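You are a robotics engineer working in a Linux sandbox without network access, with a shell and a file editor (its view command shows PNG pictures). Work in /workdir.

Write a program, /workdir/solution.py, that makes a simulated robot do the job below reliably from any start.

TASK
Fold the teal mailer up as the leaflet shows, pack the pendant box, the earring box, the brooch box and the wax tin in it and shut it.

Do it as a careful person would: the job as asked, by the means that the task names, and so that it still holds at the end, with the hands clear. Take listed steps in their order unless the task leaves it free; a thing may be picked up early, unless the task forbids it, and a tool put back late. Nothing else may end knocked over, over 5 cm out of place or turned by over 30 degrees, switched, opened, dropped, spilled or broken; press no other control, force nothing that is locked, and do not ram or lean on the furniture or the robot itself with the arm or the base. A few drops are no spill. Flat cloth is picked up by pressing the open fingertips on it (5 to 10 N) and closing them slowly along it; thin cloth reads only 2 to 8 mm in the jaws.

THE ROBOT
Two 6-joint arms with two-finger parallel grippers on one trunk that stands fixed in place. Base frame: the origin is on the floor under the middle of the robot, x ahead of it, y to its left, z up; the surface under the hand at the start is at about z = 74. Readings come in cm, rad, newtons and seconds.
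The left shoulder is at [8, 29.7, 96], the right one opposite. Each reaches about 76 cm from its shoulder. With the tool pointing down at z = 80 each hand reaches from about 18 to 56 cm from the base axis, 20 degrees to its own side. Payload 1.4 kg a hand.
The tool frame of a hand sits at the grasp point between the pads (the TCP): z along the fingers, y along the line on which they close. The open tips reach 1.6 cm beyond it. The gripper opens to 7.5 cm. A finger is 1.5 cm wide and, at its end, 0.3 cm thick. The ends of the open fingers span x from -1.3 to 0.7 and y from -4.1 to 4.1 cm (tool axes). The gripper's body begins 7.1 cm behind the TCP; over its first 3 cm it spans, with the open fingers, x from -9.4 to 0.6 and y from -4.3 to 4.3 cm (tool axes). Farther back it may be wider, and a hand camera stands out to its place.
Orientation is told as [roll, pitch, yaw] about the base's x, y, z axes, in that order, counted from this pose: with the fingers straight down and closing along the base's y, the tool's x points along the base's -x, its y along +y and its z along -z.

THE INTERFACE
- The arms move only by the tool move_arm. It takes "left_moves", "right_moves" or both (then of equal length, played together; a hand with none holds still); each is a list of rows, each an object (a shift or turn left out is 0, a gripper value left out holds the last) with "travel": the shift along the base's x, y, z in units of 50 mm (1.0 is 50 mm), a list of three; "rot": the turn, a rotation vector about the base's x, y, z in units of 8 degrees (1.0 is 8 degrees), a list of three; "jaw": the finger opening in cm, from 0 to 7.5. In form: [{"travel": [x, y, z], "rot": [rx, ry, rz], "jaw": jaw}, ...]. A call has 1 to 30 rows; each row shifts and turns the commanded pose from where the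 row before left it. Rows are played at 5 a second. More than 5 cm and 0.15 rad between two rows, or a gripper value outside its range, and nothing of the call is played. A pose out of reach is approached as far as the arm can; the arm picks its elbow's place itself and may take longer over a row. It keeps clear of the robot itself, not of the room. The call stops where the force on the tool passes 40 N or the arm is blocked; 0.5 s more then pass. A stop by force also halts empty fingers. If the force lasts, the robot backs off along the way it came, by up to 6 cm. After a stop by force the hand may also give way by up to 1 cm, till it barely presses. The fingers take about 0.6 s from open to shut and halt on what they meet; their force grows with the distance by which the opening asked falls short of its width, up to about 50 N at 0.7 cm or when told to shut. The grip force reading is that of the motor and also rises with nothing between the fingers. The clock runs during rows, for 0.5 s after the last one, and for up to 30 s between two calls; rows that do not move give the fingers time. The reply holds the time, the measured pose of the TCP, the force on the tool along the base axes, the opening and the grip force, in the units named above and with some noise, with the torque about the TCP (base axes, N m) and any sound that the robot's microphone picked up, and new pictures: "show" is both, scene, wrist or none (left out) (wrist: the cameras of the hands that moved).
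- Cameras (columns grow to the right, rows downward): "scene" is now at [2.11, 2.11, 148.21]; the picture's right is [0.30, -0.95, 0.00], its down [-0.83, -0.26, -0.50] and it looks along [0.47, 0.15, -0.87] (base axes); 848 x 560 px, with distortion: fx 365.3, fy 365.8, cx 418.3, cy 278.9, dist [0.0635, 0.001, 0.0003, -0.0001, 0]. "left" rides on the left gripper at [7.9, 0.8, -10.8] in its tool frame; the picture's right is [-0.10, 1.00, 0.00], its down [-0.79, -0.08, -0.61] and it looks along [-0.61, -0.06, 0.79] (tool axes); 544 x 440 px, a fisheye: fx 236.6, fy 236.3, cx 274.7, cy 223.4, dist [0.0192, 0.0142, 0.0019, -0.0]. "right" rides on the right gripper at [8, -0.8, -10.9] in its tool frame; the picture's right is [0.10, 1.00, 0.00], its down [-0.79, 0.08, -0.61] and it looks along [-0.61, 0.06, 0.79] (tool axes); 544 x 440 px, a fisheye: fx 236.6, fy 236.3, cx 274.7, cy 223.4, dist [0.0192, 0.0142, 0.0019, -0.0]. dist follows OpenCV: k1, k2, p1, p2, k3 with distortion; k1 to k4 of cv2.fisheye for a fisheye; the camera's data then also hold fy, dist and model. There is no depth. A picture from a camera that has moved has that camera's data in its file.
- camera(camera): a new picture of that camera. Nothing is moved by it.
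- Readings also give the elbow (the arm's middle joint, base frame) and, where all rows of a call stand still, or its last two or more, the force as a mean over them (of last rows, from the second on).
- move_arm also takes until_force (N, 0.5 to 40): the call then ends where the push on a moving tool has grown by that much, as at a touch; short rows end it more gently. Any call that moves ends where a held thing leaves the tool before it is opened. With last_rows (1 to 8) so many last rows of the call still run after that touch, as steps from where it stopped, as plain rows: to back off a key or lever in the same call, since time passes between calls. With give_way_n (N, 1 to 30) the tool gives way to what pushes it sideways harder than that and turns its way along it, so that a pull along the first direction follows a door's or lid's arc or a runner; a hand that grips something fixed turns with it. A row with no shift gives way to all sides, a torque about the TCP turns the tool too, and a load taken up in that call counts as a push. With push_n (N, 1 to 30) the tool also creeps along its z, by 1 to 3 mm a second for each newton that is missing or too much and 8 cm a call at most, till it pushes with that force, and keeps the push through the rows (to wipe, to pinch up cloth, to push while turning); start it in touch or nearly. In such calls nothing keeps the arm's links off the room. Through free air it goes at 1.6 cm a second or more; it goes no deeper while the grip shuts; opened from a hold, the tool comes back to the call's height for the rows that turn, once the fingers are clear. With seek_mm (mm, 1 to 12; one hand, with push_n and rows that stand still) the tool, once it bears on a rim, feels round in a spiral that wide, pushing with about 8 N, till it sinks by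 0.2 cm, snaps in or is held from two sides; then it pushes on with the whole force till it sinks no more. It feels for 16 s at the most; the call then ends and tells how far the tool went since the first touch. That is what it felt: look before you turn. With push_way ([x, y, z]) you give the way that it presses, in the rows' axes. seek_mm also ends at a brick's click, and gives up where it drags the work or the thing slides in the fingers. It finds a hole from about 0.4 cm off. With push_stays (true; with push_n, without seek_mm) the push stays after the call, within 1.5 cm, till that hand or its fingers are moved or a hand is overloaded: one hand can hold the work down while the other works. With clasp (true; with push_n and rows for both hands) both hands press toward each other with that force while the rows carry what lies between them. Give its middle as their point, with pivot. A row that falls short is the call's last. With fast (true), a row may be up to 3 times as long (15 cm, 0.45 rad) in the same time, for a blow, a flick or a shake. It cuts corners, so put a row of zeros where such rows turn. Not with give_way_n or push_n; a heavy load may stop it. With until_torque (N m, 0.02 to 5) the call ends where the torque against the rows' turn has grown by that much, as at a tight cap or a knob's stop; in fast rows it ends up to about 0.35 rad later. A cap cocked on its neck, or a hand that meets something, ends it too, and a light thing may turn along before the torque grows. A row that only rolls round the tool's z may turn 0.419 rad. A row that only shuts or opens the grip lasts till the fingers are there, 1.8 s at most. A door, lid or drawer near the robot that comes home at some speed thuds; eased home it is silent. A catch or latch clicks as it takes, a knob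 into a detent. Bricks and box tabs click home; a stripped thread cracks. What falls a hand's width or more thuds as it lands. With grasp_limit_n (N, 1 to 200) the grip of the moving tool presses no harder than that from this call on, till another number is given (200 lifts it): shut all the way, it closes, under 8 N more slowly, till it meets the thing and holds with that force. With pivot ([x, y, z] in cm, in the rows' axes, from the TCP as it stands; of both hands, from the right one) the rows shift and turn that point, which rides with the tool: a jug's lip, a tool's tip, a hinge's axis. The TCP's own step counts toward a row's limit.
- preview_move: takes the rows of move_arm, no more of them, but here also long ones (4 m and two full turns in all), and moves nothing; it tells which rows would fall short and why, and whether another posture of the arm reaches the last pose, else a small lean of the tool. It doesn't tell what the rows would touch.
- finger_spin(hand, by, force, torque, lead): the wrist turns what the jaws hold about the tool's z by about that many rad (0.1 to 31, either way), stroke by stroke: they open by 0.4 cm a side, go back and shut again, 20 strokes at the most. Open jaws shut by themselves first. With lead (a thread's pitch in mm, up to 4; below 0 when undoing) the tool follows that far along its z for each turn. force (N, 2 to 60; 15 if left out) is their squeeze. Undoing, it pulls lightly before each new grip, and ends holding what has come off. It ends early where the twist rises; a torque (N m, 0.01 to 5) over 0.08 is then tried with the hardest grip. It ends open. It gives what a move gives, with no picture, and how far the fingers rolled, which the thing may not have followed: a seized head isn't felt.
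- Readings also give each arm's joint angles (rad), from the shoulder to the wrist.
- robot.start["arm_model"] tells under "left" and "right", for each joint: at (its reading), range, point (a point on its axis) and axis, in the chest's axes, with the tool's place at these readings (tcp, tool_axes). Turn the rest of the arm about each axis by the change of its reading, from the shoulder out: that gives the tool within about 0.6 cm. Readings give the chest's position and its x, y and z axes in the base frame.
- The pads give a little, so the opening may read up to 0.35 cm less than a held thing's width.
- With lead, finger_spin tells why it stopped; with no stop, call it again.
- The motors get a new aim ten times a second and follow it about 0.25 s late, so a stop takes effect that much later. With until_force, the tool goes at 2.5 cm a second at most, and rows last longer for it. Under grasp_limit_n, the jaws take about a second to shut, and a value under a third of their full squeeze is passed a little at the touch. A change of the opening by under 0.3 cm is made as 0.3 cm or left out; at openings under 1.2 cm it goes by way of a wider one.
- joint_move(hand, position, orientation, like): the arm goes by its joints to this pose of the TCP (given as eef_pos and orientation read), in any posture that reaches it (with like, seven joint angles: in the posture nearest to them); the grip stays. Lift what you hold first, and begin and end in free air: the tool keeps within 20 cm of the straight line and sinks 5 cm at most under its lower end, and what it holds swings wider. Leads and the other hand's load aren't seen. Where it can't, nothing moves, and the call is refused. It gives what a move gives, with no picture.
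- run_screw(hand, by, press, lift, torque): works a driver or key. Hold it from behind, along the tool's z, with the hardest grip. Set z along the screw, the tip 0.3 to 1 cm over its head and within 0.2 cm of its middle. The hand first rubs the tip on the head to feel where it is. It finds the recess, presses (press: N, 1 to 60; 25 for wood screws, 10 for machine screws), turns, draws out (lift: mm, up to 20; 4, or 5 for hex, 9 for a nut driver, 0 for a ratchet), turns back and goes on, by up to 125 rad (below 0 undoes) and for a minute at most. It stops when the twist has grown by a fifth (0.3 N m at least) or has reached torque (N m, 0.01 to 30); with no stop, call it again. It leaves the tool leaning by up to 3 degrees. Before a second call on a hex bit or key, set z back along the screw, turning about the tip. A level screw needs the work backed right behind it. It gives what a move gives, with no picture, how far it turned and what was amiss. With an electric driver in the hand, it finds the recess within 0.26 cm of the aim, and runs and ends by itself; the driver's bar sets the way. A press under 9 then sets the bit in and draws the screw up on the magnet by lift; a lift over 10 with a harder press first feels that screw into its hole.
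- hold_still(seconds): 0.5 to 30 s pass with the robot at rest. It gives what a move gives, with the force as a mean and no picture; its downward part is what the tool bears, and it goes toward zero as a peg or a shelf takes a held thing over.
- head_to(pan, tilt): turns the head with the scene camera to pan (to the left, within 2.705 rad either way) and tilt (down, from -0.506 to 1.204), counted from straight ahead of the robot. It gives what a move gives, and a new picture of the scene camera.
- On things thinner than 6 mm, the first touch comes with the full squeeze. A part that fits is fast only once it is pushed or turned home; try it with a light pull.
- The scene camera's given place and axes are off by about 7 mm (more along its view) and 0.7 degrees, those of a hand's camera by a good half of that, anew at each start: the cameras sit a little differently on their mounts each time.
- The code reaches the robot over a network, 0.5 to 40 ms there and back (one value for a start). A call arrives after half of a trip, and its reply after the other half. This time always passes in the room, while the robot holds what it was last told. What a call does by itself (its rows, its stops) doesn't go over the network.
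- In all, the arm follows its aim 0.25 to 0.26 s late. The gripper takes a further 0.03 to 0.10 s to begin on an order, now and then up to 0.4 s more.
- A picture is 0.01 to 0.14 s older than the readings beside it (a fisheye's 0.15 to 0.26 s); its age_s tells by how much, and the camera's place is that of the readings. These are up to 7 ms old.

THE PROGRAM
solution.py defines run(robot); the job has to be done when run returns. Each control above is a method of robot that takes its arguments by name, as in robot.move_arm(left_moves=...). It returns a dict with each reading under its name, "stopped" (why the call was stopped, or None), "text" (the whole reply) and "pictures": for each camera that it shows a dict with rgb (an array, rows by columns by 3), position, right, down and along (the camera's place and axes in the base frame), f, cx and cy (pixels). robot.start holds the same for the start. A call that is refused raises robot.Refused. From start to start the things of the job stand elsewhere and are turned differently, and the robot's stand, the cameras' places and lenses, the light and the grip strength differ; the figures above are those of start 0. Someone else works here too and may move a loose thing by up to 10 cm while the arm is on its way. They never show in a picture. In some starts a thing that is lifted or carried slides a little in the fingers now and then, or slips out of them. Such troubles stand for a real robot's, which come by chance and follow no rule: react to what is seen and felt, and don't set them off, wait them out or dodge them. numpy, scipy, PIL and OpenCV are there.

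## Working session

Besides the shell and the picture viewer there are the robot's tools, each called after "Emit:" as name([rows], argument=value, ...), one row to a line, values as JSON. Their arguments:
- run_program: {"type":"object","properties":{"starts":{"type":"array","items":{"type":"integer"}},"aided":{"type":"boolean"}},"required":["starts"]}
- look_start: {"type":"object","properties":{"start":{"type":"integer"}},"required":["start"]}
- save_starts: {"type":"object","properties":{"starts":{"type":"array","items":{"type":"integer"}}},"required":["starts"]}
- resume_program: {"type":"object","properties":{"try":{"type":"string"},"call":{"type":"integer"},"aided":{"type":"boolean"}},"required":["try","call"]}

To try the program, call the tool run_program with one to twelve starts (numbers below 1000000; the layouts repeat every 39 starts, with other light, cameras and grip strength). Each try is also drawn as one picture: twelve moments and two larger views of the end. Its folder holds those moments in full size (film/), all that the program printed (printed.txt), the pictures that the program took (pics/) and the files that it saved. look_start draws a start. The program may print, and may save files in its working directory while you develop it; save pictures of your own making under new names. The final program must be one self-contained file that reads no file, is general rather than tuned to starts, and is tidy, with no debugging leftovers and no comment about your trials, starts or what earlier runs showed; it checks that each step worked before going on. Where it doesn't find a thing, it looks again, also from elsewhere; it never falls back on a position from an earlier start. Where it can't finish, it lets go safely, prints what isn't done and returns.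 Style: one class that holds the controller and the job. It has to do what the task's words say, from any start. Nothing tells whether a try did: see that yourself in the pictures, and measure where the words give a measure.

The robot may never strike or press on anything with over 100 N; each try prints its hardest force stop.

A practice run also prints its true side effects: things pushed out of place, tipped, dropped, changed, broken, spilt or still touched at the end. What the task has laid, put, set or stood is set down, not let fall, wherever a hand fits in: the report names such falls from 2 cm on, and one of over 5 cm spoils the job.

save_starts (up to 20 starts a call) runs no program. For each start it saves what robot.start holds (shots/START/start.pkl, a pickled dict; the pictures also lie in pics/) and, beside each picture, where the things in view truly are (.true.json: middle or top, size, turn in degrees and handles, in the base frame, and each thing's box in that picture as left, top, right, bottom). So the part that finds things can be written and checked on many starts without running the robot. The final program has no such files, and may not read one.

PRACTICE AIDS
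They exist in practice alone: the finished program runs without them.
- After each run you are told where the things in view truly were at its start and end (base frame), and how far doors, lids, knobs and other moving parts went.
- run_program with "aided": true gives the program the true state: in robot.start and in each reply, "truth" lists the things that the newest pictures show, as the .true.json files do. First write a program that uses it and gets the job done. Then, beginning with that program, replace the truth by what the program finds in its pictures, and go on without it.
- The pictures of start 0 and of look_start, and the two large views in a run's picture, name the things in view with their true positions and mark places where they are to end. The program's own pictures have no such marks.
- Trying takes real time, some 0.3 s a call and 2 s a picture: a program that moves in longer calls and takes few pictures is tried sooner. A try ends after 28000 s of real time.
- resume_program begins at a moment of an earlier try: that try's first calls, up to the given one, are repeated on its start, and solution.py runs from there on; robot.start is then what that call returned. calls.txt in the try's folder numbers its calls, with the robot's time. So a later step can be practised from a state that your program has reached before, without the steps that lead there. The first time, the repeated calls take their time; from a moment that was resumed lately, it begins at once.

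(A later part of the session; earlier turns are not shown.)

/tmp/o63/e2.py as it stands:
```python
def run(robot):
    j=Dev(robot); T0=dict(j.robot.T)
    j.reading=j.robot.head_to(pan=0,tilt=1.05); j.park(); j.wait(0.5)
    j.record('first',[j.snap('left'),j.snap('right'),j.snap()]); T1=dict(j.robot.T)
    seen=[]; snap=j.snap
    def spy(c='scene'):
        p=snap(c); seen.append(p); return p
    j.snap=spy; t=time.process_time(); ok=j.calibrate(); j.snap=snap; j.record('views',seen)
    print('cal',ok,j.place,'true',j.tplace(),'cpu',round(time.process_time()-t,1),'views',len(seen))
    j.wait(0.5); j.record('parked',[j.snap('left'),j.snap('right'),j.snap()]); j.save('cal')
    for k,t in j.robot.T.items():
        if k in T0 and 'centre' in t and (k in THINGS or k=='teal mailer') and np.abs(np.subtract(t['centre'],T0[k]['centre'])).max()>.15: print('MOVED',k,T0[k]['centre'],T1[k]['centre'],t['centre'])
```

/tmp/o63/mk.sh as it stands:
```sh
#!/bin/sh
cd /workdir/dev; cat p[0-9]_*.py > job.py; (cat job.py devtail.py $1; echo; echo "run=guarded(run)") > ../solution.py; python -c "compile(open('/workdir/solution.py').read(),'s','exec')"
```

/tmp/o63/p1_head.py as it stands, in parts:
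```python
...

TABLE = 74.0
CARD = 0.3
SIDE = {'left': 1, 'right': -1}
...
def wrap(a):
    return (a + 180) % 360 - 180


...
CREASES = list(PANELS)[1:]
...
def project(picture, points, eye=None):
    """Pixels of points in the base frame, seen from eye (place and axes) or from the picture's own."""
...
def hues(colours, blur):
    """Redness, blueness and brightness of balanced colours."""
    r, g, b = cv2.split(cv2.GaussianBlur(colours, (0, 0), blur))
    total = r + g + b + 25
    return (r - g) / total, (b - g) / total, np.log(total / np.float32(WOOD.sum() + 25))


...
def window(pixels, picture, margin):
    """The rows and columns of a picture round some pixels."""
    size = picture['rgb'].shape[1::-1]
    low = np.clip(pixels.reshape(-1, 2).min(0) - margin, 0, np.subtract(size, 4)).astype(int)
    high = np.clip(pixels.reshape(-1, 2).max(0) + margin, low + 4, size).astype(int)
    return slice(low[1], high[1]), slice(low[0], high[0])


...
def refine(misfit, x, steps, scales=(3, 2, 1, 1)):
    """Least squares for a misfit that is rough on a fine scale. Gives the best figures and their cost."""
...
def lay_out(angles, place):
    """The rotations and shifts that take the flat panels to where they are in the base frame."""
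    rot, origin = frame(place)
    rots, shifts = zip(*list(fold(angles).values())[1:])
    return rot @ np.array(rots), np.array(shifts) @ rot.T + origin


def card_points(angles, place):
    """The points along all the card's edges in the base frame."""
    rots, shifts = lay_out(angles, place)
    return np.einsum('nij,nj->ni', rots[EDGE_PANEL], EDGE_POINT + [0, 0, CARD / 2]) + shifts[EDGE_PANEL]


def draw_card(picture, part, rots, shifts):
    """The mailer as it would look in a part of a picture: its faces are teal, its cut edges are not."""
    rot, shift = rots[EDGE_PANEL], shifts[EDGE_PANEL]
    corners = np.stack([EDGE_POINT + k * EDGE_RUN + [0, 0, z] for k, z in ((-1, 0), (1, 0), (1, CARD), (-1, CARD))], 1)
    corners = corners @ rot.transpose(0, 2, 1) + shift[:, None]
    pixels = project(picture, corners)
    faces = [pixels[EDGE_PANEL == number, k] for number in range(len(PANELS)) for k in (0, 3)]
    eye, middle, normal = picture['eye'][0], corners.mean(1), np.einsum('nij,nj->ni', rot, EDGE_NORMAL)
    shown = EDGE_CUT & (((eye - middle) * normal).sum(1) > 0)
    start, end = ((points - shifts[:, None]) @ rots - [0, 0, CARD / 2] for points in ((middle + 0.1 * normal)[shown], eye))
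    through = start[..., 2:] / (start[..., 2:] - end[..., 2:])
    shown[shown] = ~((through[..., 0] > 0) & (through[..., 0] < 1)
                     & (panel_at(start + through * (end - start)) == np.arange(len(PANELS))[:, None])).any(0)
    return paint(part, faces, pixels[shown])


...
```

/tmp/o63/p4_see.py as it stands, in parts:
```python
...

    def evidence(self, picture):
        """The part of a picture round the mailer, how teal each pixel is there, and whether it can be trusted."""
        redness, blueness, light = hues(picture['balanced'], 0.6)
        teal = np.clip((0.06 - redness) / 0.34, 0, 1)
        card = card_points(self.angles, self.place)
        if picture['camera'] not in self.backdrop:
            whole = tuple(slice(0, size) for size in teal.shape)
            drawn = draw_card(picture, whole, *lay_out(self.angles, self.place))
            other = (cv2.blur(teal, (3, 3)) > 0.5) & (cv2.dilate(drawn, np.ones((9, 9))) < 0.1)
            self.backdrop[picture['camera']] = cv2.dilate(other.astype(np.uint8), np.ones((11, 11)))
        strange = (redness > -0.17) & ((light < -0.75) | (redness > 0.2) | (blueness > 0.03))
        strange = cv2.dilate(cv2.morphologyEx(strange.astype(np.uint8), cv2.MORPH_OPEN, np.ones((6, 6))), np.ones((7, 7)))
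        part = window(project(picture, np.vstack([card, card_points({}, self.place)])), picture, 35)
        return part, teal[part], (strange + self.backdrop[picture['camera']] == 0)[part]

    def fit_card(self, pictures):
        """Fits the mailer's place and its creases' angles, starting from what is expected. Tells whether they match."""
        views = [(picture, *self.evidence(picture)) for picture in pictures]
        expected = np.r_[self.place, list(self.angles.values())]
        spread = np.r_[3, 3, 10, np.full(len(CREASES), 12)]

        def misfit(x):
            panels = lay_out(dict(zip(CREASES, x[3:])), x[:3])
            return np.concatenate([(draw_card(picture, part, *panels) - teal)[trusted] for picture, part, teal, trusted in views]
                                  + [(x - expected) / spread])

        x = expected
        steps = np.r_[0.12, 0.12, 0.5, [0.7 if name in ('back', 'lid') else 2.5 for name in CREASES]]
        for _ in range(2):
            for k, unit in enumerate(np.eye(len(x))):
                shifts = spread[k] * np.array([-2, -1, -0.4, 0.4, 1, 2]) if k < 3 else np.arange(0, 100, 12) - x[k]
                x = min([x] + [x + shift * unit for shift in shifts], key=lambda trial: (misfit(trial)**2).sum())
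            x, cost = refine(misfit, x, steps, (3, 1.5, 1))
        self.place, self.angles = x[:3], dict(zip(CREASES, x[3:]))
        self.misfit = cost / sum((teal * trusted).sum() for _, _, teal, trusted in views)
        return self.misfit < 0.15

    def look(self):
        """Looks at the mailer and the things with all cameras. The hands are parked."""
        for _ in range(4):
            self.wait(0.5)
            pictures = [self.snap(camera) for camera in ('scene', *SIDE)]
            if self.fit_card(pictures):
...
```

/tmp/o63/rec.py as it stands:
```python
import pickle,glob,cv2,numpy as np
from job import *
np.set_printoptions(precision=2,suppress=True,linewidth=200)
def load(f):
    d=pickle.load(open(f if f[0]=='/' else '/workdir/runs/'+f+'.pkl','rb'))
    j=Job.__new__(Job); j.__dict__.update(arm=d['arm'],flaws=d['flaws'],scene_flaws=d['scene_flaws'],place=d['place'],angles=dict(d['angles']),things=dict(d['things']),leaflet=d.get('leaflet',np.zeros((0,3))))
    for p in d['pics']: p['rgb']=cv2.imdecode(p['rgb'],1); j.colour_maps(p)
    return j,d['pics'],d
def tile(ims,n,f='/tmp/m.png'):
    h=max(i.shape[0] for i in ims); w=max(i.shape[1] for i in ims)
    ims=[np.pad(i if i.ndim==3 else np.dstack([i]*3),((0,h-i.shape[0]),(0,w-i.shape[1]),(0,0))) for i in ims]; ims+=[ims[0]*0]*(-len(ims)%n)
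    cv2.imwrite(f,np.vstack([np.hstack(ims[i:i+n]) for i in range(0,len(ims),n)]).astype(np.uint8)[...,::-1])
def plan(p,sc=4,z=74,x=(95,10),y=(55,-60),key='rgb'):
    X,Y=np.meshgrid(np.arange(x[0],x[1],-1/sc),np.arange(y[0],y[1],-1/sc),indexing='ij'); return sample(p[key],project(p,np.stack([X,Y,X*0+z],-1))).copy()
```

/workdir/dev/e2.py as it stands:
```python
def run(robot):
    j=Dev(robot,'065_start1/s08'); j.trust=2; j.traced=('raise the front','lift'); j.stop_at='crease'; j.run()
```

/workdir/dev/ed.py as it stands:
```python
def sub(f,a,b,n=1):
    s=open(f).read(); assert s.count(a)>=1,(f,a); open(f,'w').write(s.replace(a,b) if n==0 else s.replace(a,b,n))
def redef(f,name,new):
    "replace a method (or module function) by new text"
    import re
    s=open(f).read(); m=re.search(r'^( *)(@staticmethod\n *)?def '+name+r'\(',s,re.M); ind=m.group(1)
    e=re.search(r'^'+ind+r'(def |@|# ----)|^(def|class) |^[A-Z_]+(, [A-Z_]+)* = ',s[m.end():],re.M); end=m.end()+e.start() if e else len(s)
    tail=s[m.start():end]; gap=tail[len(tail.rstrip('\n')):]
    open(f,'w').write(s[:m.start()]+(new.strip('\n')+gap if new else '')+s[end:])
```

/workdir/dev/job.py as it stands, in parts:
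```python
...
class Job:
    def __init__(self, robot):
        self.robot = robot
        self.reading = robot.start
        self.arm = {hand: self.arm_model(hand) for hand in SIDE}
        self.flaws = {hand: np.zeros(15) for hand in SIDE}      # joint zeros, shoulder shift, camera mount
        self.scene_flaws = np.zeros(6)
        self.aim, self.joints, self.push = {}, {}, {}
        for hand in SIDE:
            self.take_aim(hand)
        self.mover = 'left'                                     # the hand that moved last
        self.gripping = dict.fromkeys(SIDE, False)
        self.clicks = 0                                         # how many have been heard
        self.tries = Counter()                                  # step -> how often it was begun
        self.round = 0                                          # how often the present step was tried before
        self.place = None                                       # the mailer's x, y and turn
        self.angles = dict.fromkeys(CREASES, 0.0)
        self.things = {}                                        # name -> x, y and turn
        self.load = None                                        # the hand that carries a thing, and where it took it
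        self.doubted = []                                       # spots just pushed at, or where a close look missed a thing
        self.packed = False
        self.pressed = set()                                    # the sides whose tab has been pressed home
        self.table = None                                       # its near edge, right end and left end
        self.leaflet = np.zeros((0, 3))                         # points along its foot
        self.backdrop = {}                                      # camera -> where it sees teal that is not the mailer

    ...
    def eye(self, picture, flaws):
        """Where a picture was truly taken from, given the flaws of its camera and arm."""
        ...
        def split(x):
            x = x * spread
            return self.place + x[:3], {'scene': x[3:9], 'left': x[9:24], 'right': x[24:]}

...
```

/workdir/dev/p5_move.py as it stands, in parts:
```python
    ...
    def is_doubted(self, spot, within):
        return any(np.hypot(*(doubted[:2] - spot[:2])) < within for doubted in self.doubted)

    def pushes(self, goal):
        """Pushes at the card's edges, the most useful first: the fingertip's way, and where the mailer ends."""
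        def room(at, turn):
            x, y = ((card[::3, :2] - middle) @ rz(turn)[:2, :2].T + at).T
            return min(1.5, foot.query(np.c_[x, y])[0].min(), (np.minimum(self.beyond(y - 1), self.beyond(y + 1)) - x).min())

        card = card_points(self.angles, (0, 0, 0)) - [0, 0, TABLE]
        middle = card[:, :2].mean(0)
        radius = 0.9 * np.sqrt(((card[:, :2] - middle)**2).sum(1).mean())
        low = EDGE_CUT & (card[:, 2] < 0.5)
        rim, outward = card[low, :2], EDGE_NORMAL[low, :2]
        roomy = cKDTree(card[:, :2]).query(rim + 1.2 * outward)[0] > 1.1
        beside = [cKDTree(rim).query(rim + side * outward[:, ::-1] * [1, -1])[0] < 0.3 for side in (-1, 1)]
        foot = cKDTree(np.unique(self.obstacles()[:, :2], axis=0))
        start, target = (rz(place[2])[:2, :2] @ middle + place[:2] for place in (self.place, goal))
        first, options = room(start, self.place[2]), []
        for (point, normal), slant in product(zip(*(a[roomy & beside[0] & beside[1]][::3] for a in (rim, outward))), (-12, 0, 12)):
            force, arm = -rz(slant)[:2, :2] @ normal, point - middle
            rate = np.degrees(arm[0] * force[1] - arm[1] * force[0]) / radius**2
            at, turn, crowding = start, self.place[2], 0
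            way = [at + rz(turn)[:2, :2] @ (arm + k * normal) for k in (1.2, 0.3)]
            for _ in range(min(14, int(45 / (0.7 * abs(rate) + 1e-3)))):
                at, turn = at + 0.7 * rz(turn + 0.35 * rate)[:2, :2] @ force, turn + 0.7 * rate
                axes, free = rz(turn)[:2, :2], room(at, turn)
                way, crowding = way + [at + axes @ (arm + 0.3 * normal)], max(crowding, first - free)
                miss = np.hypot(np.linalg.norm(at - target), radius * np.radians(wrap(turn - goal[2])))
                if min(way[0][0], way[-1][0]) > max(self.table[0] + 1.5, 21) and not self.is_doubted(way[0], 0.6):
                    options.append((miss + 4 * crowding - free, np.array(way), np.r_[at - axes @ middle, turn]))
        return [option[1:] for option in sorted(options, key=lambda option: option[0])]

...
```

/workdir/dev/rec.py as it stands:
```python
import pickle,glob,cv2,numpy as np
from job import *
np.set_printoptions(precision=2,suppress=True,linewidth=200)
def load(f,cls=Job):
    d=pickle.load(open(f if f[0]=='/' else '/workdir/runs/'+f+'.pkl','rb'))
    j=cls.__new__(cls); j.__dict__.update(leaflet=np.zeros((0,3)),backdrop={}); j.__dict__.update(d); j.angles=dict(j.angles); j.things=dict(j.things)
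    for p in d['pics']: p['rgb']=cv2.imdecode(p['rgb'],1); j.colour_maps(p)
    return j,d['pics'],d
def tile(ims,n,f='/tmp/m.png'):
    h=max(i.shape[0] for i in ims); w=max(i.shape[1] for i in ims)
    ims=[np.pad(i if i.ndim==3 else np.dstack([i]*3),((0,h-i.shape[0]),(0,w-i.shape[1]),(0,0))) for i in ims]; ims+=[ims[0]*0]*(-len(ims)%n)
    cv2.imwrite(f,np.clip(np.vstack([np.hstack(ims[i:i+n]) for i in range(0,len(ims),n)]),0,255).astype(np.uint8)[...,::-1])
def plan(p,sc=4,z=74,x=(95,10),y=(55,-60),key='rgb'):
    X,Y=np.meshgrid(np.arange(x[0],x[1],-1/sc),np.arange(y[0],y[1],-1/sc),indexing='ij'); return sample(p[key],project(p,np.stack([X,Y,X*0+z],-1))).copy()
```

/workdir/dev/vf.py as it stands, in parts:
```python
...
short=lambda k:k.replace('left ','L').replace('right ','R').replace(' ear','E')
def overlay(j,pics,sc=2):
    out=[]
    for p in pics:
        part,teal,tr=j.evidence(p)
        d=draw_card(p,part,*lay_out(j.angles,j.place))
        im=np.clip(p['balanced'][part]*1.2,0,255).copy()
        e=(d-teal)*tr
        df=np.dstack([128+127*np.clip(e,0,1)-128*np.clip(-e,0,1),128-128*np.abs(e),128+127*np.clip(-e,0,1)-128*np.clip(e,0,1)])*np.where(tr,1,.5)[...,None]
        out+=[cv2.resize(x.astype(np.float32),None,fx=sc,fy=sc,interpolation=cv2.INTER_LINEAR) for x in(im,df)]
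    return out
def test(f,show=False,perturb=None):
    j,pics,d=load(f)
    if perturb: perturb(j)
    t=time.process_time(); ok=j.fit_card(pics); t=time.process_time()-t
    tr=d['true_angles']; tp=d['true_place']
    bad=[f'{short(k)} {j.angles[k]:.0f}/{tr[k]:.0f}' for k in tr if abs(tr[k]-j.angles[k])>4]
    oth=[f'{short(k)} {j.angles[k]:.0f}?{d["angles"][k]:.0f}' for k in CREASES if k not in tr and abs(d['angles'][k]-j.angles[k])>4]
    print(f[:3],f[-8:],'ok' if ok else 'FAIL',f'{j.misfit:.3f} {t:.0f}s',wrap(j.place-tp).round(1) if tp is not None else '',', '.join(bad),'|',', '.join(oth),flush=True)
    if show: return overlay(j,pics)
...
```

View /tmp/m.png

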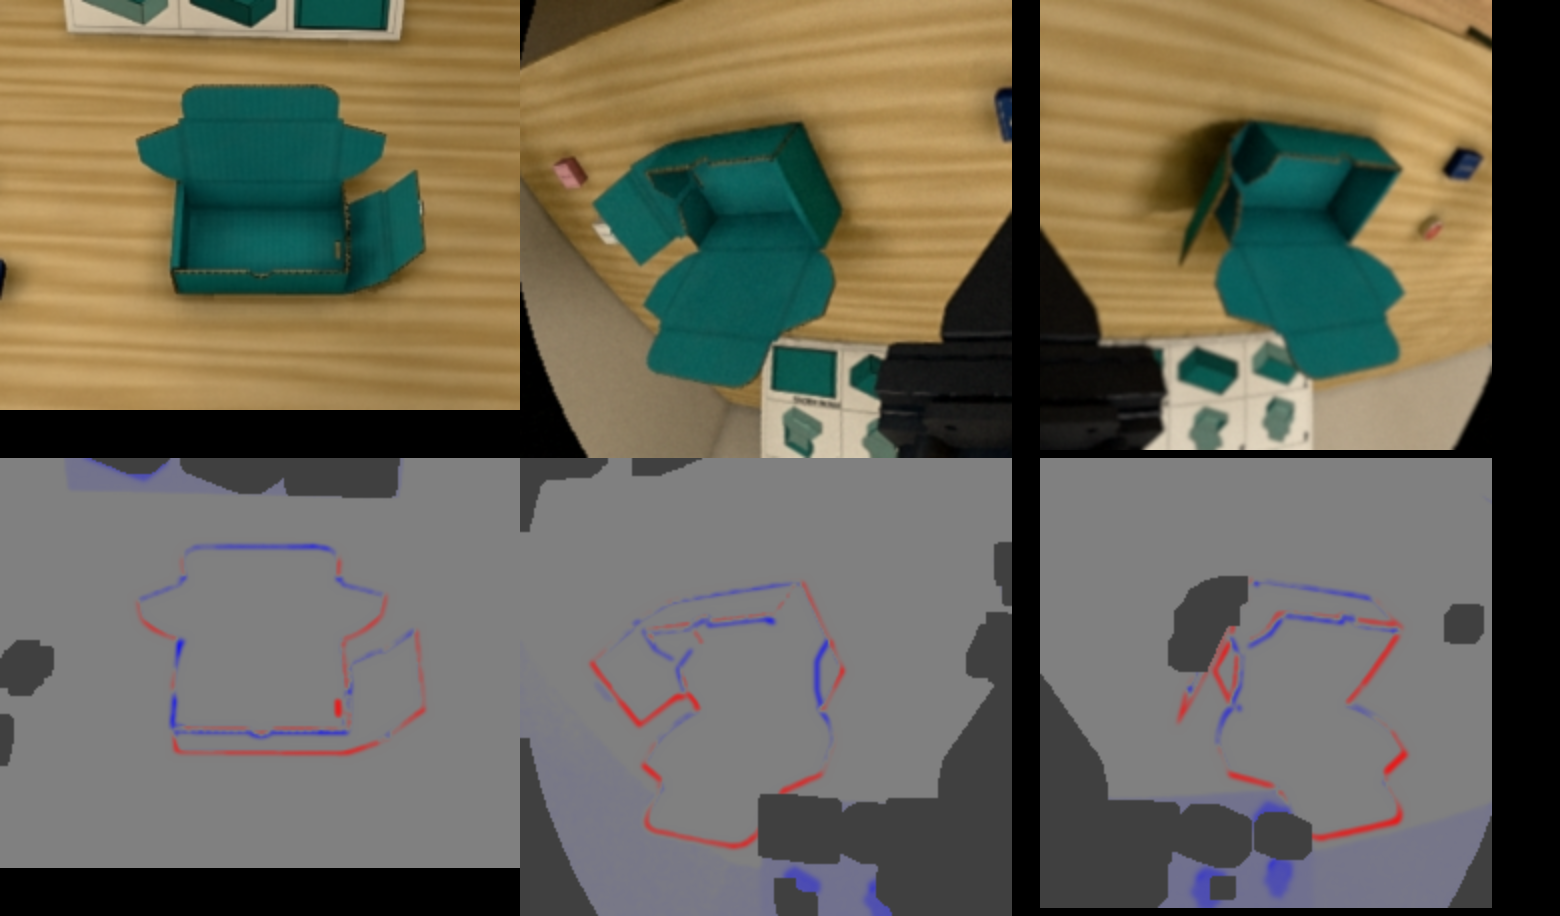

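```bash
cd /workdir/dev; cat > vall.py <<'E'
import sys,os
os.environ['OMP_NUM_THREADS']=os.environ['OPENBLAS_NUM_THREADS']='1'
from vf import *
cv2.setNumThreads(1)
from multiprocessing import Pool
fs=[f[14:-4] for a in sys.argv[1:] for f in sorted(glob.glob('/workdir/runs/'+a+'.pkl'))]
import io,contextlib
def one(f):
    o=io.StringIO()
    with contextlib.redirect_stdout(o): test(f)
    return o.getvalue()
with Pool(2) as p:
    for o in p.imap(one,fs): print(o,end='')
E
python vall.py '063_start33/rec*' '066_start1/rec*' '065_start1/rec0*'; grep -E "^[0-9]+ " ../runs/063_start33/log.txt | tr '\n' ';' | cut -c1-1500
```

```text
063 33/rec00 ok 0.011 4s [ 0.  -0.  -0.1] front -6/0, Louter -7/-0, Router -7/-0, Ltop 7/-0, Rinner 14/-0 | back -7?0, lid 6?0
063 33/rec01 ok 0.010 3s [ 0. -0. -0.] front -7/0, LbackE -7/0, Louter -6/-0, Router -7/-0, Linner 6/-0, Rinner 10/-0 | back -5?0, RbackE -5?0
063 33/rec02 ok 0.011 4s [ 0.  -0.1 -0. ] front -6/0, LbackE -7/0, Louter -6/-0, Router -7/-0, Linner 6/-0, Rinner 9/-0 | back -5?0, RbackE -5?0
063 33/rec03 ok 0.010 4s [ 0.1 -0.  -0.1] front -8/0, LbackE -6/0, Louter -8/-0, Router -7/-0, Linner 6/-0, Rinner 10/-0 | back -6?0, lid 4?0, RbackE -5?0
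063 33/rec04 ok 0.010 4s [-0.  -0.1  0. ] LbackE -4/0, Louter -7/0, Router -8/0, Rtop 5/-0, Linner 8/-0, Rinner 7/-0 | front -6?0, back -7?0, lid 6?0
063 33/rec05 ok 0.009 4s [ 0.  -0.1  0.1] LbackE -6/0, RbackE -4/0, Louter -7/0, Router -8/0, Rtop 9/-0, Linner 11/-0 | front -6?0, back -5?0
063 33/rec06 ok 0.009 4s [ 0.1 -0.1 -0.1] LbackE -5/0, Louter -7/0, Router -7/0, Linner 11/-0, Rinner 6/-0 | front -2?5, back -6?0, lid 5?0
063 33/rec07 ok 0.011 4s [ 0.  -0.1 -0.1] LbackE -5/0, Louter -8/0, Router -8/0, Linner 8/-0, Rinner 14/-0 | front 10?5, back -6?0, lid 5?0
063 33/rec08 ok 0.010 4s [ 0.1 -0.1 -0.1] LbackE -5/0, Louter -8/0, Router -9/0, Linner 11/-0, Rinner 16/-0 | back -7?0, lid 6?0
063 33/rec09 ok 0.010 4s [ 0.1 -0.1 -0.1] LbackE -5/0, Louter -9/0, Router -8/-0, Linner 12/-0, Rinner 11/0 | front 10?5, back -6?0, lid 5?0
063 33/rec10 ok 0.010 4s [ 0.1 -0.1  0. ] LbackE -6/0, RbackE -4/0, Louter -9/0, Router -8/0, Ltop 4/-0, Linner 8/-0, Rinner 12/0 | front 19?12, back -6?0, lid 4?0
063 33/rec11 ok 0.010 4s [ 0.  -0.1  0. ] RfrontE -4/0, LbackE -3/1, Louter -9/0, Router -8/0, Ltop 4/-0, Rtop -4/-0, Linner 8/-0, Rinner 17/0 | front 19?12, back -7?0, lid 7?0
063 33/rec12 ok 0.015 4s [ 0.  -0.1 -0.1] RfrontE -5/0, Louter -7/0, Router -7/-0, Linner 10/-0, Rinner 8/0 | front 20?12
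063 33/rec13 ok 0.016 4s [-0.  -0.1 -0.2] RfrontE -4/0, Louter -7/0, Router -6/0, Linner 6/0, Rinner 7/0 | front 20?12
063 33/rec14 ok 0.018 4s [-0.1 -0.1 -0. ] Louter -4/1, Router -5/1, Ltop 5/-0, Rtop 5/0 | 
063 33/rec15 ok 0.019 4s [-0.1 -0.   0.1] Louter -3/1, Router -4/1, Linner 5/-0 | back 74?78
063 33/rec16 ok 0.020 4s [-0.1  0.  -0.1] Louter -5/0, Router -5/0, Ltop 13/-0, Linner -8/-0, Rinner 8/0 | back 74?78
063 33/rec17 ok 0.018 4s [-0.1 -0.  -0. ] Louter -5/0, Router -4/0, Rinner 6/0 | back 73?78
063 33/rec18 ok 0.019 3s [-0.1 -0.1 -0. ] Louter -4/0, Router -5/0, Rtop 8/0 | back 74?78
063 33/rec19 ok 0.020 4s [-0.1  0.  -0. ] Louter -5/0, Router -4/0 | back 74?78, tuck 4?0
063 33/rec20 ok 0.020 4s [-0.1 -0.1 -0. ] Router -4/0, Ltop -7/1, Linner 21/9, Rinner 5/0 | 
063 33/rec21 ok 0.022 4s [-0.1 -0.1  0.4] Router -7/0, Rinner 8/-0 | back 74?78
063 33/rec22 ok 0.021 4s [-0.1 -0.1  0.3] Router -6/0, Ltop 9/1, Linner 6/12, Rinner 8/-0 | back 73?78
063 33/rec23 ok 0.022 4s [-0.2 -0.   0.3] Router -5/0, Ltop 58/51, Rtop 5/0 | back 73?78
063 33/rec24 ok 0.020 4s [-0.  -0.1 -0.1] Router -5/1, Ltop 96/81, Linner 89/98 | 
063 33/rec25 ok 0.021 4s [-0.1 -0.   0.2] Router -5/1, Ltop 89/94, Linner 89/85, Rinner 8/-0 | LfrontE 93?89
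063 33/rec26 ok 0.021 4s [-0.2 -0.   0.4] Router -6/-0, Ltop 104/94, Rtop 8/2 | 
063 33/rec27 ok 0.021 4s [-0.2  0.   0.1] RfrontE 84/78, Router -4/-0, Ltop 104/94, Rinner 10/4 | 
063 33/rec28 ok 0.020 4s [-0.2 -0.   0.1] Router -4/1, Ltop 100/94, Rinner 10/4 | 
063 33/rec29 ok 0.020 4s [-0.2 -0.1  0.2] RfrontE 84/78, Router -6/-0, Ltop 98/94, Rtop 5/0 | 
063 33/rec30 ok 0.024 4s [-0.1  0.  -0.4] Ltop 98/92 | 
063 33/rec31 ok 0.022 4s [-0.1  0.  -0.3] Ltop 105/92, Linner 81/88 | 
063 33/rec32 ok 0.020 4s [-0.1  0.  -0.3] Rtop 97/82, Rinner 90/97 | 
063 33/rec33 ok 0.021 4s [-0.1 -0.  -0.1] Ltop 96/91, Rtop 85/94, Rinner 97/85 | 
063 33/rec34 ok 0.022 3s [-0.1  0.  -0.1] Ltop 100/91, Linner 84/89 | LfrontE 94?89
063 33/rec35 ok 0.021 4s [-0.1  0.  -0. ] Ltop 103/91, Rtop 105/94, Linner 83/89, Rinner 80/85 | 
063 33/rec36 ok 0.022 4s [-0.1  0.   0. ] Ltop 107/91, Rtop 102/94, Linner 82/89 | 
063 33/rec37 ok 0.021 4s [-0.1  0.   0. ] Ltop 98/91, Rtop 102/94 | 
063 33/rec38 ok 0.022 4s [-0.1  0.   0. ] Ltop 97/91, Rtop 100/94 | 
066 t1/rec09 ok 0.017 4s [-0.  0.  0.]  | front 74?78, back 71?78
066 t1/rec10 ok 0.019 4s [-0.1 -0.   0.1] Louter -5/0, Router -4/0, Rinner 6/-0 | front 74?78, back 71?78
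066 t1/rec11 ok 0.019 4s [-0.1  0.   0.2] Router -4/0, Ltop 4/-0 | front 74?78
066 t1/rec12 ok 0.018 4s [-0.1  0.  -0. ] Ltop 4/-0 | front 71?78
066 t1/rec13 ok 0.018 4s [-0.1 -0.   0. ] Ltop 7/-0 | front 71?78
066 t1/rec14 ok 0.019 4s [-0.1 -0.   0. ]  | front 70?78
066 t1/rec15 ok 0.019 4s [-0.1 -0.1  0.2] Router -4/1 | back 72?78
065 t1/rec00 ok 0.009 4s [-0.1 -0.  -0.1] Router -4/-0 | 
065 t1/rec01 ok 0.009 4s [-0.1 -0.  -0. ] front -5/0, Louter -7/-0, Router -5/-0, Linner 7/-0, Rinner 6/-0 | back -5?0, RbackE -4?0
065 t1/rec02 ok 0.008 4s [-0.  -0.1 -0. ] front -5/0, Louter -6/-0, Router -6/-0, Linner 10/-0, Rinner 8/-0 | back -5?0, RbackE -4?0
065 t1/rec03 ok 0.009 5s [-0.  -0.1 -0.1] front -5/0, Louter -6/-0, Router -6/-0, Linner 8/-0, Rinner 4/-0 | back -5?0, lid 4?0, RbackE -4?0
065 t1/rec04 ok 0.008 4s [-0.1 -0.1  0.1] RfrontE -4/0, LbackE -4/0, RbackE -5/0, Louter -6/0, Router -5/0, Linner 5/-0, Rinner 5/-0 | front -5?0, back -5?0
065 t1/rec05 ok 0.010 4s [-0.1 -0.1 -0.1] RbackE -5/0, Louter -5/0, Linner 7/-0, Rinner 5/-0 | 
065 t1/rec06 ok 0.010 5s [-0.1 -0.   0.1] RfrontE -4/0, RbackE -5/0 | back 36?44
065 t1/rec07 ok 0.011 5s [-0.  -0.1 -0. ] RfrontE -3/1 | 
065 t1/rec08 ok 0.012 4s [-0.   0.1 -0.1] Louter -5/0 | 
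065 t1/rec09 ok 0.013 5s [-0.1 -0.   0.1] RfrontE -4/1, Ltop 5/0, Linner -5/-0 | front 0?78, back 65?78, lid 6?0
1 lay the things ready;2 lay the things ready #1;3 lay the things ready #2;4 bring the mailer within reach;5 bring the mailer within reach #1;6 prise up the front wall;7 prise up the front wall #1;8 bring the mailer within reach #2;9 bring the mailer within reach #3;10 prise up the front wall #2;11 prise up the lid;12 raise the back wall;13 push the mailer into place;14 raise the front wall;15 fold the left back ear in;16 draw the mailer into place;17 fold the left front ear in;18 fold the right back ear in;19 fold the right front ear in;20 prise up the left wall;21 lift the left wall;22 lay the things ready #3;23 crease the left wall;24 roll the left wall in;25 press the left tab home;26 prise up the right wall;27 prise up the right wall #1;28 prise up the right wall #2;29 prise up the right wall #3;30 lift the right wall;31 crease the right wall;32 roll the right wall in;33 press the right tab home;34 pack the wax tin;35 pack the wax tin #1;36 pack the wax tin #2;37 pack the wax tin #3;38 pack the wax tin #4;
```

```bash
cd /workdir/dev; python - <<'E'
from ed import *
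redef('p4_see.py','fit_card','''
    def fit_card(self, pictures):
        """Fits the mailer's place and its creases' angles, starting from what is expected. Tells whether they match.

        The hands' pictures may each be shifted a little, too.
        """
        views = [(picture, *self.evidence(picture)) for picture in pictures]
        expected = np.r_[self.place, list(self.angles.values()), np.zeros(4)]
        spread = np.r_[3, 3, 10, np.full(len(CREASES), 12), np.ones(4)]

        def misfit(x):
            panels, shifts = lay_out(dict(zip(CREASES, np.maximum(x[3:-4], 0))), x[:3]), (0, x[-4:-2], x[-2:])
            return np.concatenate([(draw_card(picture, part, *panels, shift) - teal)[trusted]
                                   for (picture, part, teal, trusted), shift in zip(views, shifts)] + [(x - expected) / spread])

        x = expected
        steps = np.r_[0.12, 0.12, 0.5, [0.7 if name in ('back', 'lid') else 2.5 for name in CREASES], np.full(4, 0.5)]
        for _ in range(2):
            for k, unit in enumerate(np.eye(len(x))[:-4]):
                shifts = spread[k] * np.array([-2, -1, -0.4, 0.4, 1, 2]) if k < 3 else np.arange(0, 100, 12) - x[k]
                x = min([x] + [x + shift * unit for shift in shifts], key=lambda trial: (misfit(trial)**2).sum())
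            x, cost = refine(misfit, x, steps, (3, 1.5, 1))
        self.place, self.angles = x[:3], dict(zip(CREASES, np.maximum(x[3:-4], 0)))
        self.misfit = cost / sum((teal * trusted).sum() for _, _, teal, trusted in views)
        self.shifts = x[-4:]
        return self.misfit < 0.15
''')
sub('p4_see.py','''        teal = np.clip((0.06 - redness) / 0.34, 0, 1)
''','''        teal = np.clip((0.06 - redness) / 0.34, 0, 1)
        teal /= KK + (1 - KK) * teal        # the card is darker than the table, so it counts for less in a pixel that has both
''')
sub('p1_head.py','def draw_card(picture, part, rots, shifts):','def draw_card(picture, part, rots, shifts, offset=0):')
sub('p1_head.py','    pixels = project(picture, corners)\n','    pixels = project(picture, corners) + offset\n')
sub('p1_head.py','TABLE = 74.0','KK = 0.55\nTABLE = 74.0')
E
./mk.sh e2.py
cat > vst.py <<'E'
import sys,os
os.environ['OMP_NUM_THREADS']=os.environ['OPENBLAS_NUM_THREADS']='1'
from vf import *
cv2.setNumThreads(1)
from multiprocessing import Pool
exec(sys.argv[1])
fs=[f[14:-4] for a in sys.argv[2:] for f in sorted(glob.glob('/workdir/runs/'+a+'.pkl'))]
def one(f):
    j,pics,d=load(f); ok=j.fit_card(pics); tr=d['true_angles']
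    e={k:j.angles[k]-tr[k] for k in tr}
    for h in SIDE:
        ks=[f'{h} {n}' for n in('outer','top','inner')]
        if all(k in e for k in ks): e[h+' sum']=sum(e[k] for k in ks)
    return f,j.misfit,wrap(j.place-d['true_place']),e,j.shifts
with Pool(2) as p: R=p.map(one,fs)
print(sys.argv[1],'misfit %.4f max %.3f'%(np.mean([r[1] for r in R]),max(r[1] for r in R)),'place',np.mean([r[2] for r in R],0),np.abs([r[2] for r in R]).max(0),'shifts',np.abs([r[4] for r in R]).max(0))
print('  '+'; '.join(f'{short(k)} {np.mean(v):.0f}±{np.std(v):.0f}[{np.abs(v).max():.0f}]' for k in CREASES+['left sum','right sum'] for v in [[r[3][k] for r in R if k in r[3]]] if v))
E
S="063_start33/rec[0-3][03] 066_start1/rec1[05] 065_start10/rec[012]2 065_start34/rec[012]7 063_start12/rec[012]5"
for k in 1 0.55 0.35; do python vst.py "job.KK=$k" $S; done
```

```text
job.KK=1 misfit 0.0213 max 0.128 place [-0.05 -0.12  0.23] [2.03 2.35 5.56] shifts [5.97 4.96 5.01 4.  ]
  front 4±9[24]; back 0±0[0]; lid 0±0[0]; tuck -0±0[0]; LfrontE 1±2[9]; RfrontE -1±2[8]; LbackE 4±10[26]; RbackE 13±31[90]; Louter 1±5[19]; Router -0±1[2]; Ltop 1±4[12]; Rtop 5±21[94]; Linner 1±3[11]; Rinner 2±5[21]; Lwing 2±1[4]; Rwing 3±8[31]; Lsum 3±8[30]; Rsum 0±2[10]
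job.KK=0.55 misfit 0.0200 max 0.050 place [-0.01 -0.02 -0.03] [0.52 0.28 0.41] shifts [1.32 4.79 2.57 3.84]
  front 3±5[13]; back 0±0[0]; lid 0±0[0]; tuck 0±0[0]; LfrontE 0±1[3]; RfrontE -0±1[4]; LbackE 2±4[11]; RbackE 2±4[11]; Louter 0±1[3]; Router -0±0[1]; Ltop 2±4[11]; Rtop -0±2[6]; Linner 1±2[8]; Rinner 2±7[30]; Lwing 1±1[2]; Rwing 2±3[11]; Lsum 3±5[22]; Rsum 0±2[7]
job.KK=0.35 misfit 0.0262 max 0.066 place [-0.04 -0.02 -0.  ] [0.5  0.22 0.46] shifts [2.82 4.77 2.75 3.61]
  front 3±5[13]; back 0±0[0]; lid 0±0[0]; tuck 0±0[0]; LfrontE 0±1[4]; RfrontE -0±2[5]; LbackE 2±3[9]; RbackE 2±3[9]; Louter -0±1[3]; Router 0±1[1]; Ltop 1±4[15]; Rtop 0±1[3]; Linner 2±7[26]; Rinner 1±5[16]; Lwing 1±1[2]; Rwing 1±1[3]; Lsum 3±10[41]; Rsum 1±3[10]
```

```bash
cd /workdir/dev; sed -i "s/wrap(j.place-tp).round(1) if tp is not None else ''/wrap(j.place-tp).round(1) if tp is not None else '',j.shifts.round(1)/" vf.py; python vall.py '065_start10/rec[012]2' '065_start34/rec[012]7' '063_start12/rec[012]5'; python vf.py 065_start10/rec12 065_start34/rec07 >/dev/null; python - <<'E'
import cv2
im=cv2.imread('/tmp/m.png'); print(im.shape); cv2.imwrite('/tmp/m.png',cv2.resize(im,None,fx=.7,fy=.7,interpolation=cv2.INTER_AREA))
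E
```

```text
065 10/rec02 ok 0.022 5s [-0.1 -0.  -0.1] [ 0.3 -1.7 -0.1 -2. ]  | 
065 10/rec12 ok 0.047 5s [-0.5 -0.3  0.4] [ 0.4 -3.6 -2.6 -2.9] front 13/-0, LbackE 11/0, RbackE 11/0, Ltop 11/-0, Linner 8/0, Rinner 30/-0, Rwing 11/0 | tuck 13?0, Lwing 9?0
065 10/rec22 ok 0.050 5s [ 0.2  0.  -0.2] [ 0.3 -1.3  0.  -1.8]  | 
065 34/rec07 ok 0.004 5s [-0.1  0.1 -0.2] [ 1.3 -4.5 -1.5 -0.9]  | 
065 34/rec17 ok 0.007 5s [-0.1  0.  -0.2] [ 0.5 -4.8 -1.1 -0.8]  | 
065 34/rec27 ok 0.008 5s [-0.   0.1 -0.2] [ 0.8 -4.2 -0.9 -0.9]  | 
063 12/rec05 ok 0.028 4s [ 0.1 -0.1  0.1] [ 0.9 -1.6 -1.  -3.8]  | 
063 12/rec15 ok 0.033 5s [ 0.2 -0.   0.1] [ 0.2 -1.7 -0.6 -3.6]  | back 74?78
063 12/rec25 ok 0.042 5s [ 0.3  0.  -0.1] [ 0.4 -1.3 -0.2 -3.7] Ltop 98/93, Rinner 1/6 | 
(2144, 1626, 3)
```

View /tmp/m.png

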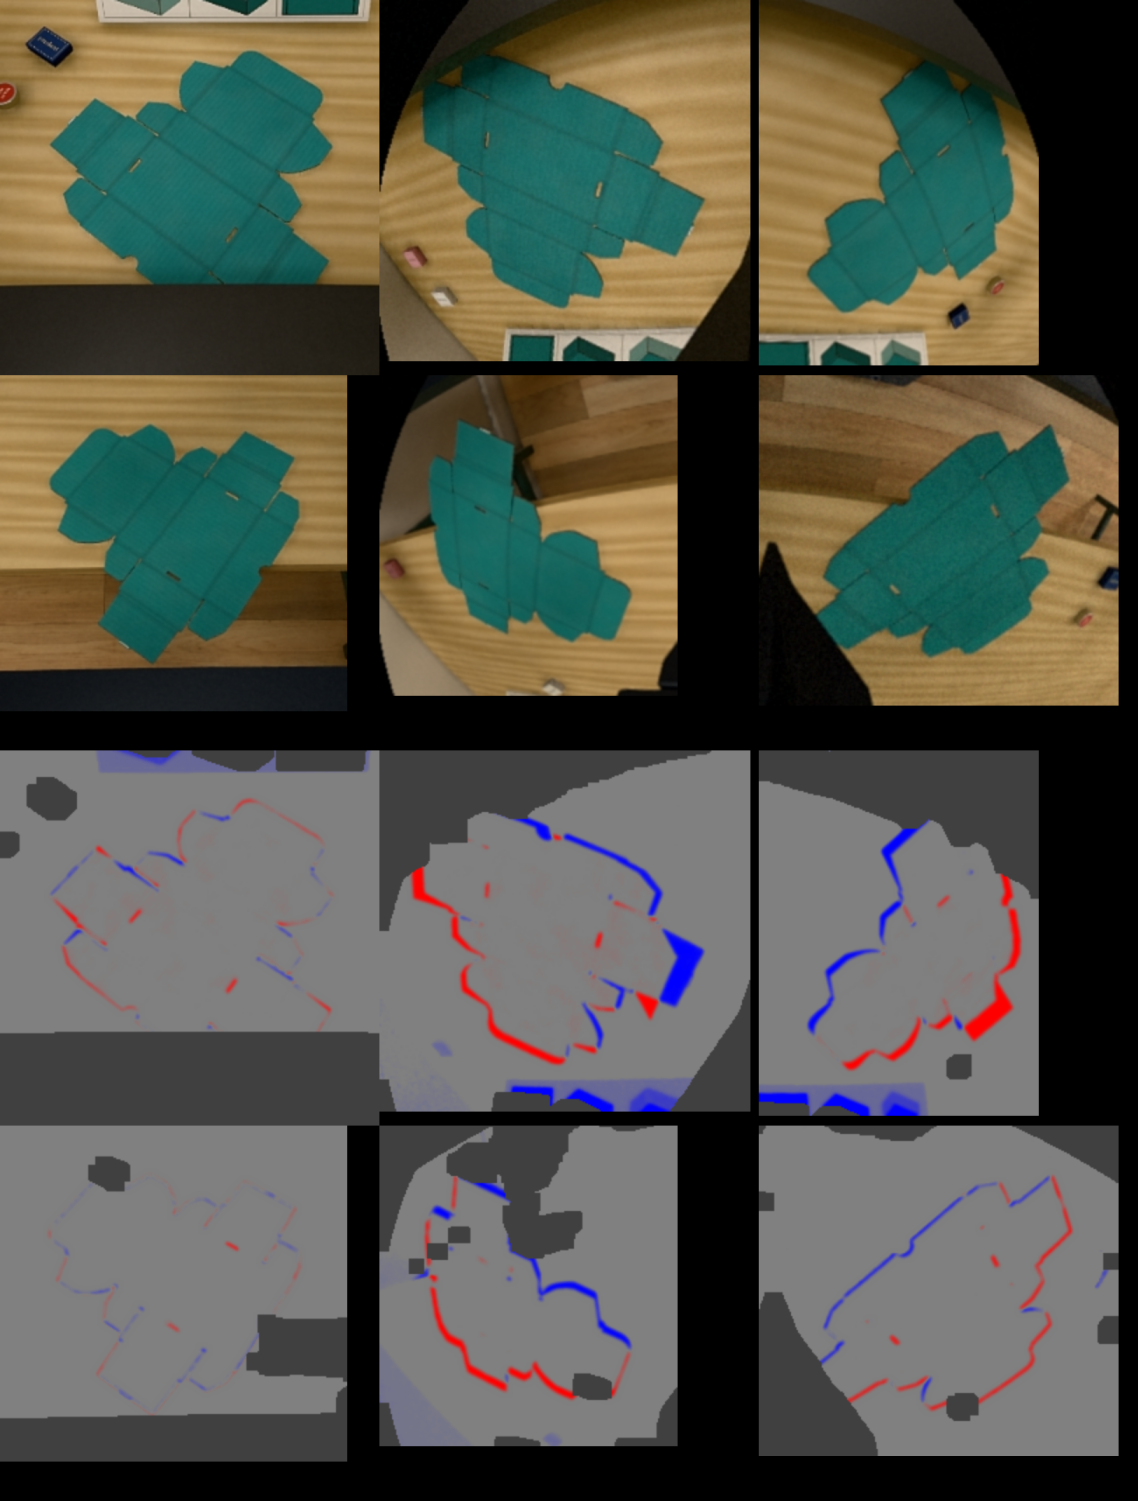

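```bash
cd /workdir/dev; python - <<'E'
from ed import *
redef('p4_see.py','fit_card','''
    def fit_card(self, pictures):
        """Fits the mailer's place, the offsets of the hands' pictures and the creases' angles. Tells whether they match."""
        views = [(picture, *self.evidence(picture)) for picture in pictures]
        expected = np.r_[self.place, self.offsets, list(self.angles.values())]
        spread = np.r_[3, 3, 10, np.ones(4), np.full(len(CREASES), 12)]
        steps = np.r_[0.12, 0.12, 0.4, np.full(4, 0.5), [0.7 if name in ('back', 'lid') else 2.5 for name in CREASES]]

        def misfit(x):
            panels = lay_out(dict(zip(CREASES, np.maximum(x[7:], 0))), x[:3])
            misses = [(draw_card(picture, part, *panels, offset) - teal)[trusted]
                      for (picture, part, teal, trusted), offset in zip(views, (0, x[3:5], x[5:7]))]
            return np.concatenate(misses + [(x - expected) / spread])

        def scan(x, k, values):
            return min((np.r_[x[:k], value, x[k + 1:]] for value in (x[k], *values)), key=lambda trial: (misfit(trial)**2).sum())

        x = expected
        for _ in range(3):
            before = x
            for size, k in product((60, 20), range(3)):
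                x = scan(x, k, x[k] + size * steps[k] * np.array([-1, -0.5, 0.5, 1]))
            x[:7] = refine(lambda head: misfit(np.r_[head, x[7:]]), x[:7], steps[:7], (8, 4, 2))[0]
            for k in range(7, len(x)):
                x = scan(x, k, range(0, 100, 12))
            x, cost = refine(misfit, x, steps, (3, 1.5, 1))
            if (np.abs(x - before) < 4 * steps).all():
                break
        self.misfit = cost / sum((teal * trusted).sum() for _, _, teal, trusted in views)
        self.place = x[:3]
        if self.misfit < 0.15:
            self.offsets, self.angles = x[3:7], dict(zip(CREASES, np.maximum(x[7:], 0)))
        return self.misfit < 0.15
''')
redef('p4_see.py','evidence','''
    def evidence(self, picture):
        """The part of a picture round the mailer, how much of each pixel there is teal, and whether it can be trusted."""
        redness, blueness, light = hues(picture['balanced'], 0.6)
        teal = np.clip((0.06 - redness) / 0.34, 0, 1)
        teal = np.clip((teal - 0.2) / 0.8, 0, 1)**0.4 if KK == 0 else teal / (KK + (1 - KK) * teal)
        card, anchor = card_points(self.angles, self.place), project(picture, [self.leaflet[:, 0].min(), 0, TABLE + 5])
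        if picture['camera'] not in self.backdrop:
            whole = tuple(slice(0, size) for size in teal.shape)
            drawn = draw_card(picture, whole, *lay_out(self.angles, self.place))
            other = (cv2.blur(teal, (3, 3)) > 0.55) & (cv2.dilate(drawn, np.ones((17, 17))) < 0.1)
            self.backdrop[picture['camera']] = cv2.dilate(other.astype(np.uint8), np.ones((9, 9))), anchor
        other, was = self.backdrop[picture['camera']]
        strange = (redness > -0.17) & ((light < -0.75) | (redness > 0.2) | (blueness > 0.03))
        strange = cv2.dilate(cv2.morphologyEx(strange.astype(np.uint8), cv2.MORPH_OPEN, np.ones((6, 6))), np.ones((7, 7)))
        part = window(project(picture, np.vstack([card, card_points({}, self.place)])), picture, 45)
        return part, teal[part], (strange + np.roll(other, np.round(anchor - was).astype(int), (1, 0)) == 0)[part]
''')
sub('p1_head.py','''        self.backdrop = {} ''','''        self.offsets = np.zeros(4)                              # of the parked hands' pictures, in pixels
        self.backdrop = {} ''')
sub('p5_move.py','''                if min(way[0][0], way[-1][0]) > max(self.table[0] + 1.5, 21) and not self.is_doubted(way[0], 0.6):''',
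'''                if (min(way[0][0], way[-1][0]) > max(self.table[0] + 1.5, 21) and at[0] > min(self.table[0] + 8, start[0])
                        and not self.is_doubted(way[0], 0.6)):''')
sub('rec.py','''    return j,d['pics'],d''','''    if 'offsets' not in d or any(not isinstance(v,tuple) for v in d['backdrop'].values()):
        j.offsets=np.zeros(4); j.backdrop={}
        run=f.split('/')[0].replace('066','065')
        if 'rec' in f and 'rec00' not in f: j0,p0,_=load(run+'/rec00'); [j0.evidence(p) for p in p0]; j.backdrop=j0.backdrop
    return j,d['pics'],d''')
E
sed -i 's/j.shifts/j.offsets/' vf.py vst.py; sed -i "s/d=draw_card(p,part,\*lay_out(j.angles,j.place))/d=draw_card(p,part,*lay_out(j.angles,j.place),{'scene':0,'left':j.offsets[:2],'right':j.offsets[2:]}[p['camera']])/" vf.py
./mk.sh e2.py
S="063_start33/rec[0-3][03] 066_start1/rec1[05] 065_start10/rec[012]2 065_start34/rec[012]7 063_start12/rec[012]5"
for k in 0.55 0.45; do python vst.py "job.KK=$k" $S; done;  python vf.py 065_start10/rec22 063_start12/rec25; python - <<'E'
import cv2
im=cv2.imread('/tmp/m.png'); print(im.shape); cv2.imwrite('/tmp/m.png',cv2.resize(im,None,fx=.7,fy=.7,interpolation=cv2.INTER_AREA))
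E
```

```text
(1501, 1138, 3)Traceback (most recent call last):
  File "<stdin>", line 54, in <module>
  File "/workdir/dev/ed.py", line 2, in sub
    s=open(f).read(); assert s.count(a)>=1,(f,a); open(f,'w').write(s.replace(a,b) if n==0 else s.replace(a,b,n))
                             ^^^^^^^^^^^^^
AssertionError: ('p1_head.py', '        self.backdrop = {} ')
multiprocessing.pool.RemoteTraceback: 
"""
Traceback (most recent call last):
  File "/workdir/dev/vst.py", line 9, in one
    j,pics,d=load(f); ok=j.fit_card(pics); tr=d['true_angles']
                         ~~~~~~~~~~^^^^^^
  File "/workdir/dev/job.py", line 799, in fit_card
    views = [(picture, *self.evidence(picture)) for picture in pictures]
                        ~~~~~~~~~~~~~^^^^^^^^^
  File "/workdir/dev/job.py", line 791, in evidence
    other, was = self.backdrop[picture['camera']]
    ^^^^^^^^^^
ValueError: too many values to unpack (expected 2)
"""

The above exception was the direct cause of the following exception:

Traceback (most recent call last):
  File "/workdir/dev/vst.py", line 15, in <module>
    with Pool(2) as p: R=p.map(one,fs)
                         ~~~~~^^^^^^^^
ValueError: too many values to unpack (expected 2)
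multiprocessing.pool.RemoteTraceback: 
"""
Traceback (most recent call last):
  File "/workdir/dev/vst.py", line 9, in one
    j,pics,d=load(f); ok=j.fit_card(pics); tr=d['true_angles']
                         ~~~~~~~~~~^^^^^^
  File "/workdir/dev/job.py", line 799, in fit_card
    views = [(picture, *self.evidence(picture)) for picture in pictures]
                        ~~~~~~~~~~~~~^^^^^^^^^
  File "/workdir/dev/job.py", line 791, in evidence
    other, was = self.backdrop[picture['camera']]
    ^^^^^^^^^^
ValueError: too many values to unpack (expected 2)
"""

The above exception was the direct cause of the following exception:

Traceback (most recent call last):
  File "/workdir/dev/vst.py", line 15, in <module>
    with Pool(2) as p: R=p.map(one,fs)
                         ~~~~~^^^^^^^^
ValueError: too many values to unpack (expected 2)
Traceback (most recent call last):
  File "/workdir/dev/vf.py", line 26, in <module>
    for f in sys.argv[1:]: ims+=test(f,True)
                                ~~~~^^^^^^^^
  File "/workdir/dev/vf.py", line 18, in test
    t=time.process_time(); ok=j.fit_card(pics); t=time.process_time()-t
                              ~~~~~~~~~~^^^^^^
  File "/workdir/dev/job.py", line 799, in fit_card
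    views = [(picture, *self.evidence(picture)) for picture in pictures]
                        ~~~~~~~~~~~~~^^^^^^^^^
  File "/workdir/dev/job.py", line 791, in evidence
    other, was = self.backdrop[picture['camera']]
    ^^^^^^^^^^
ValueError: too many values to unpack (expected 2)
```

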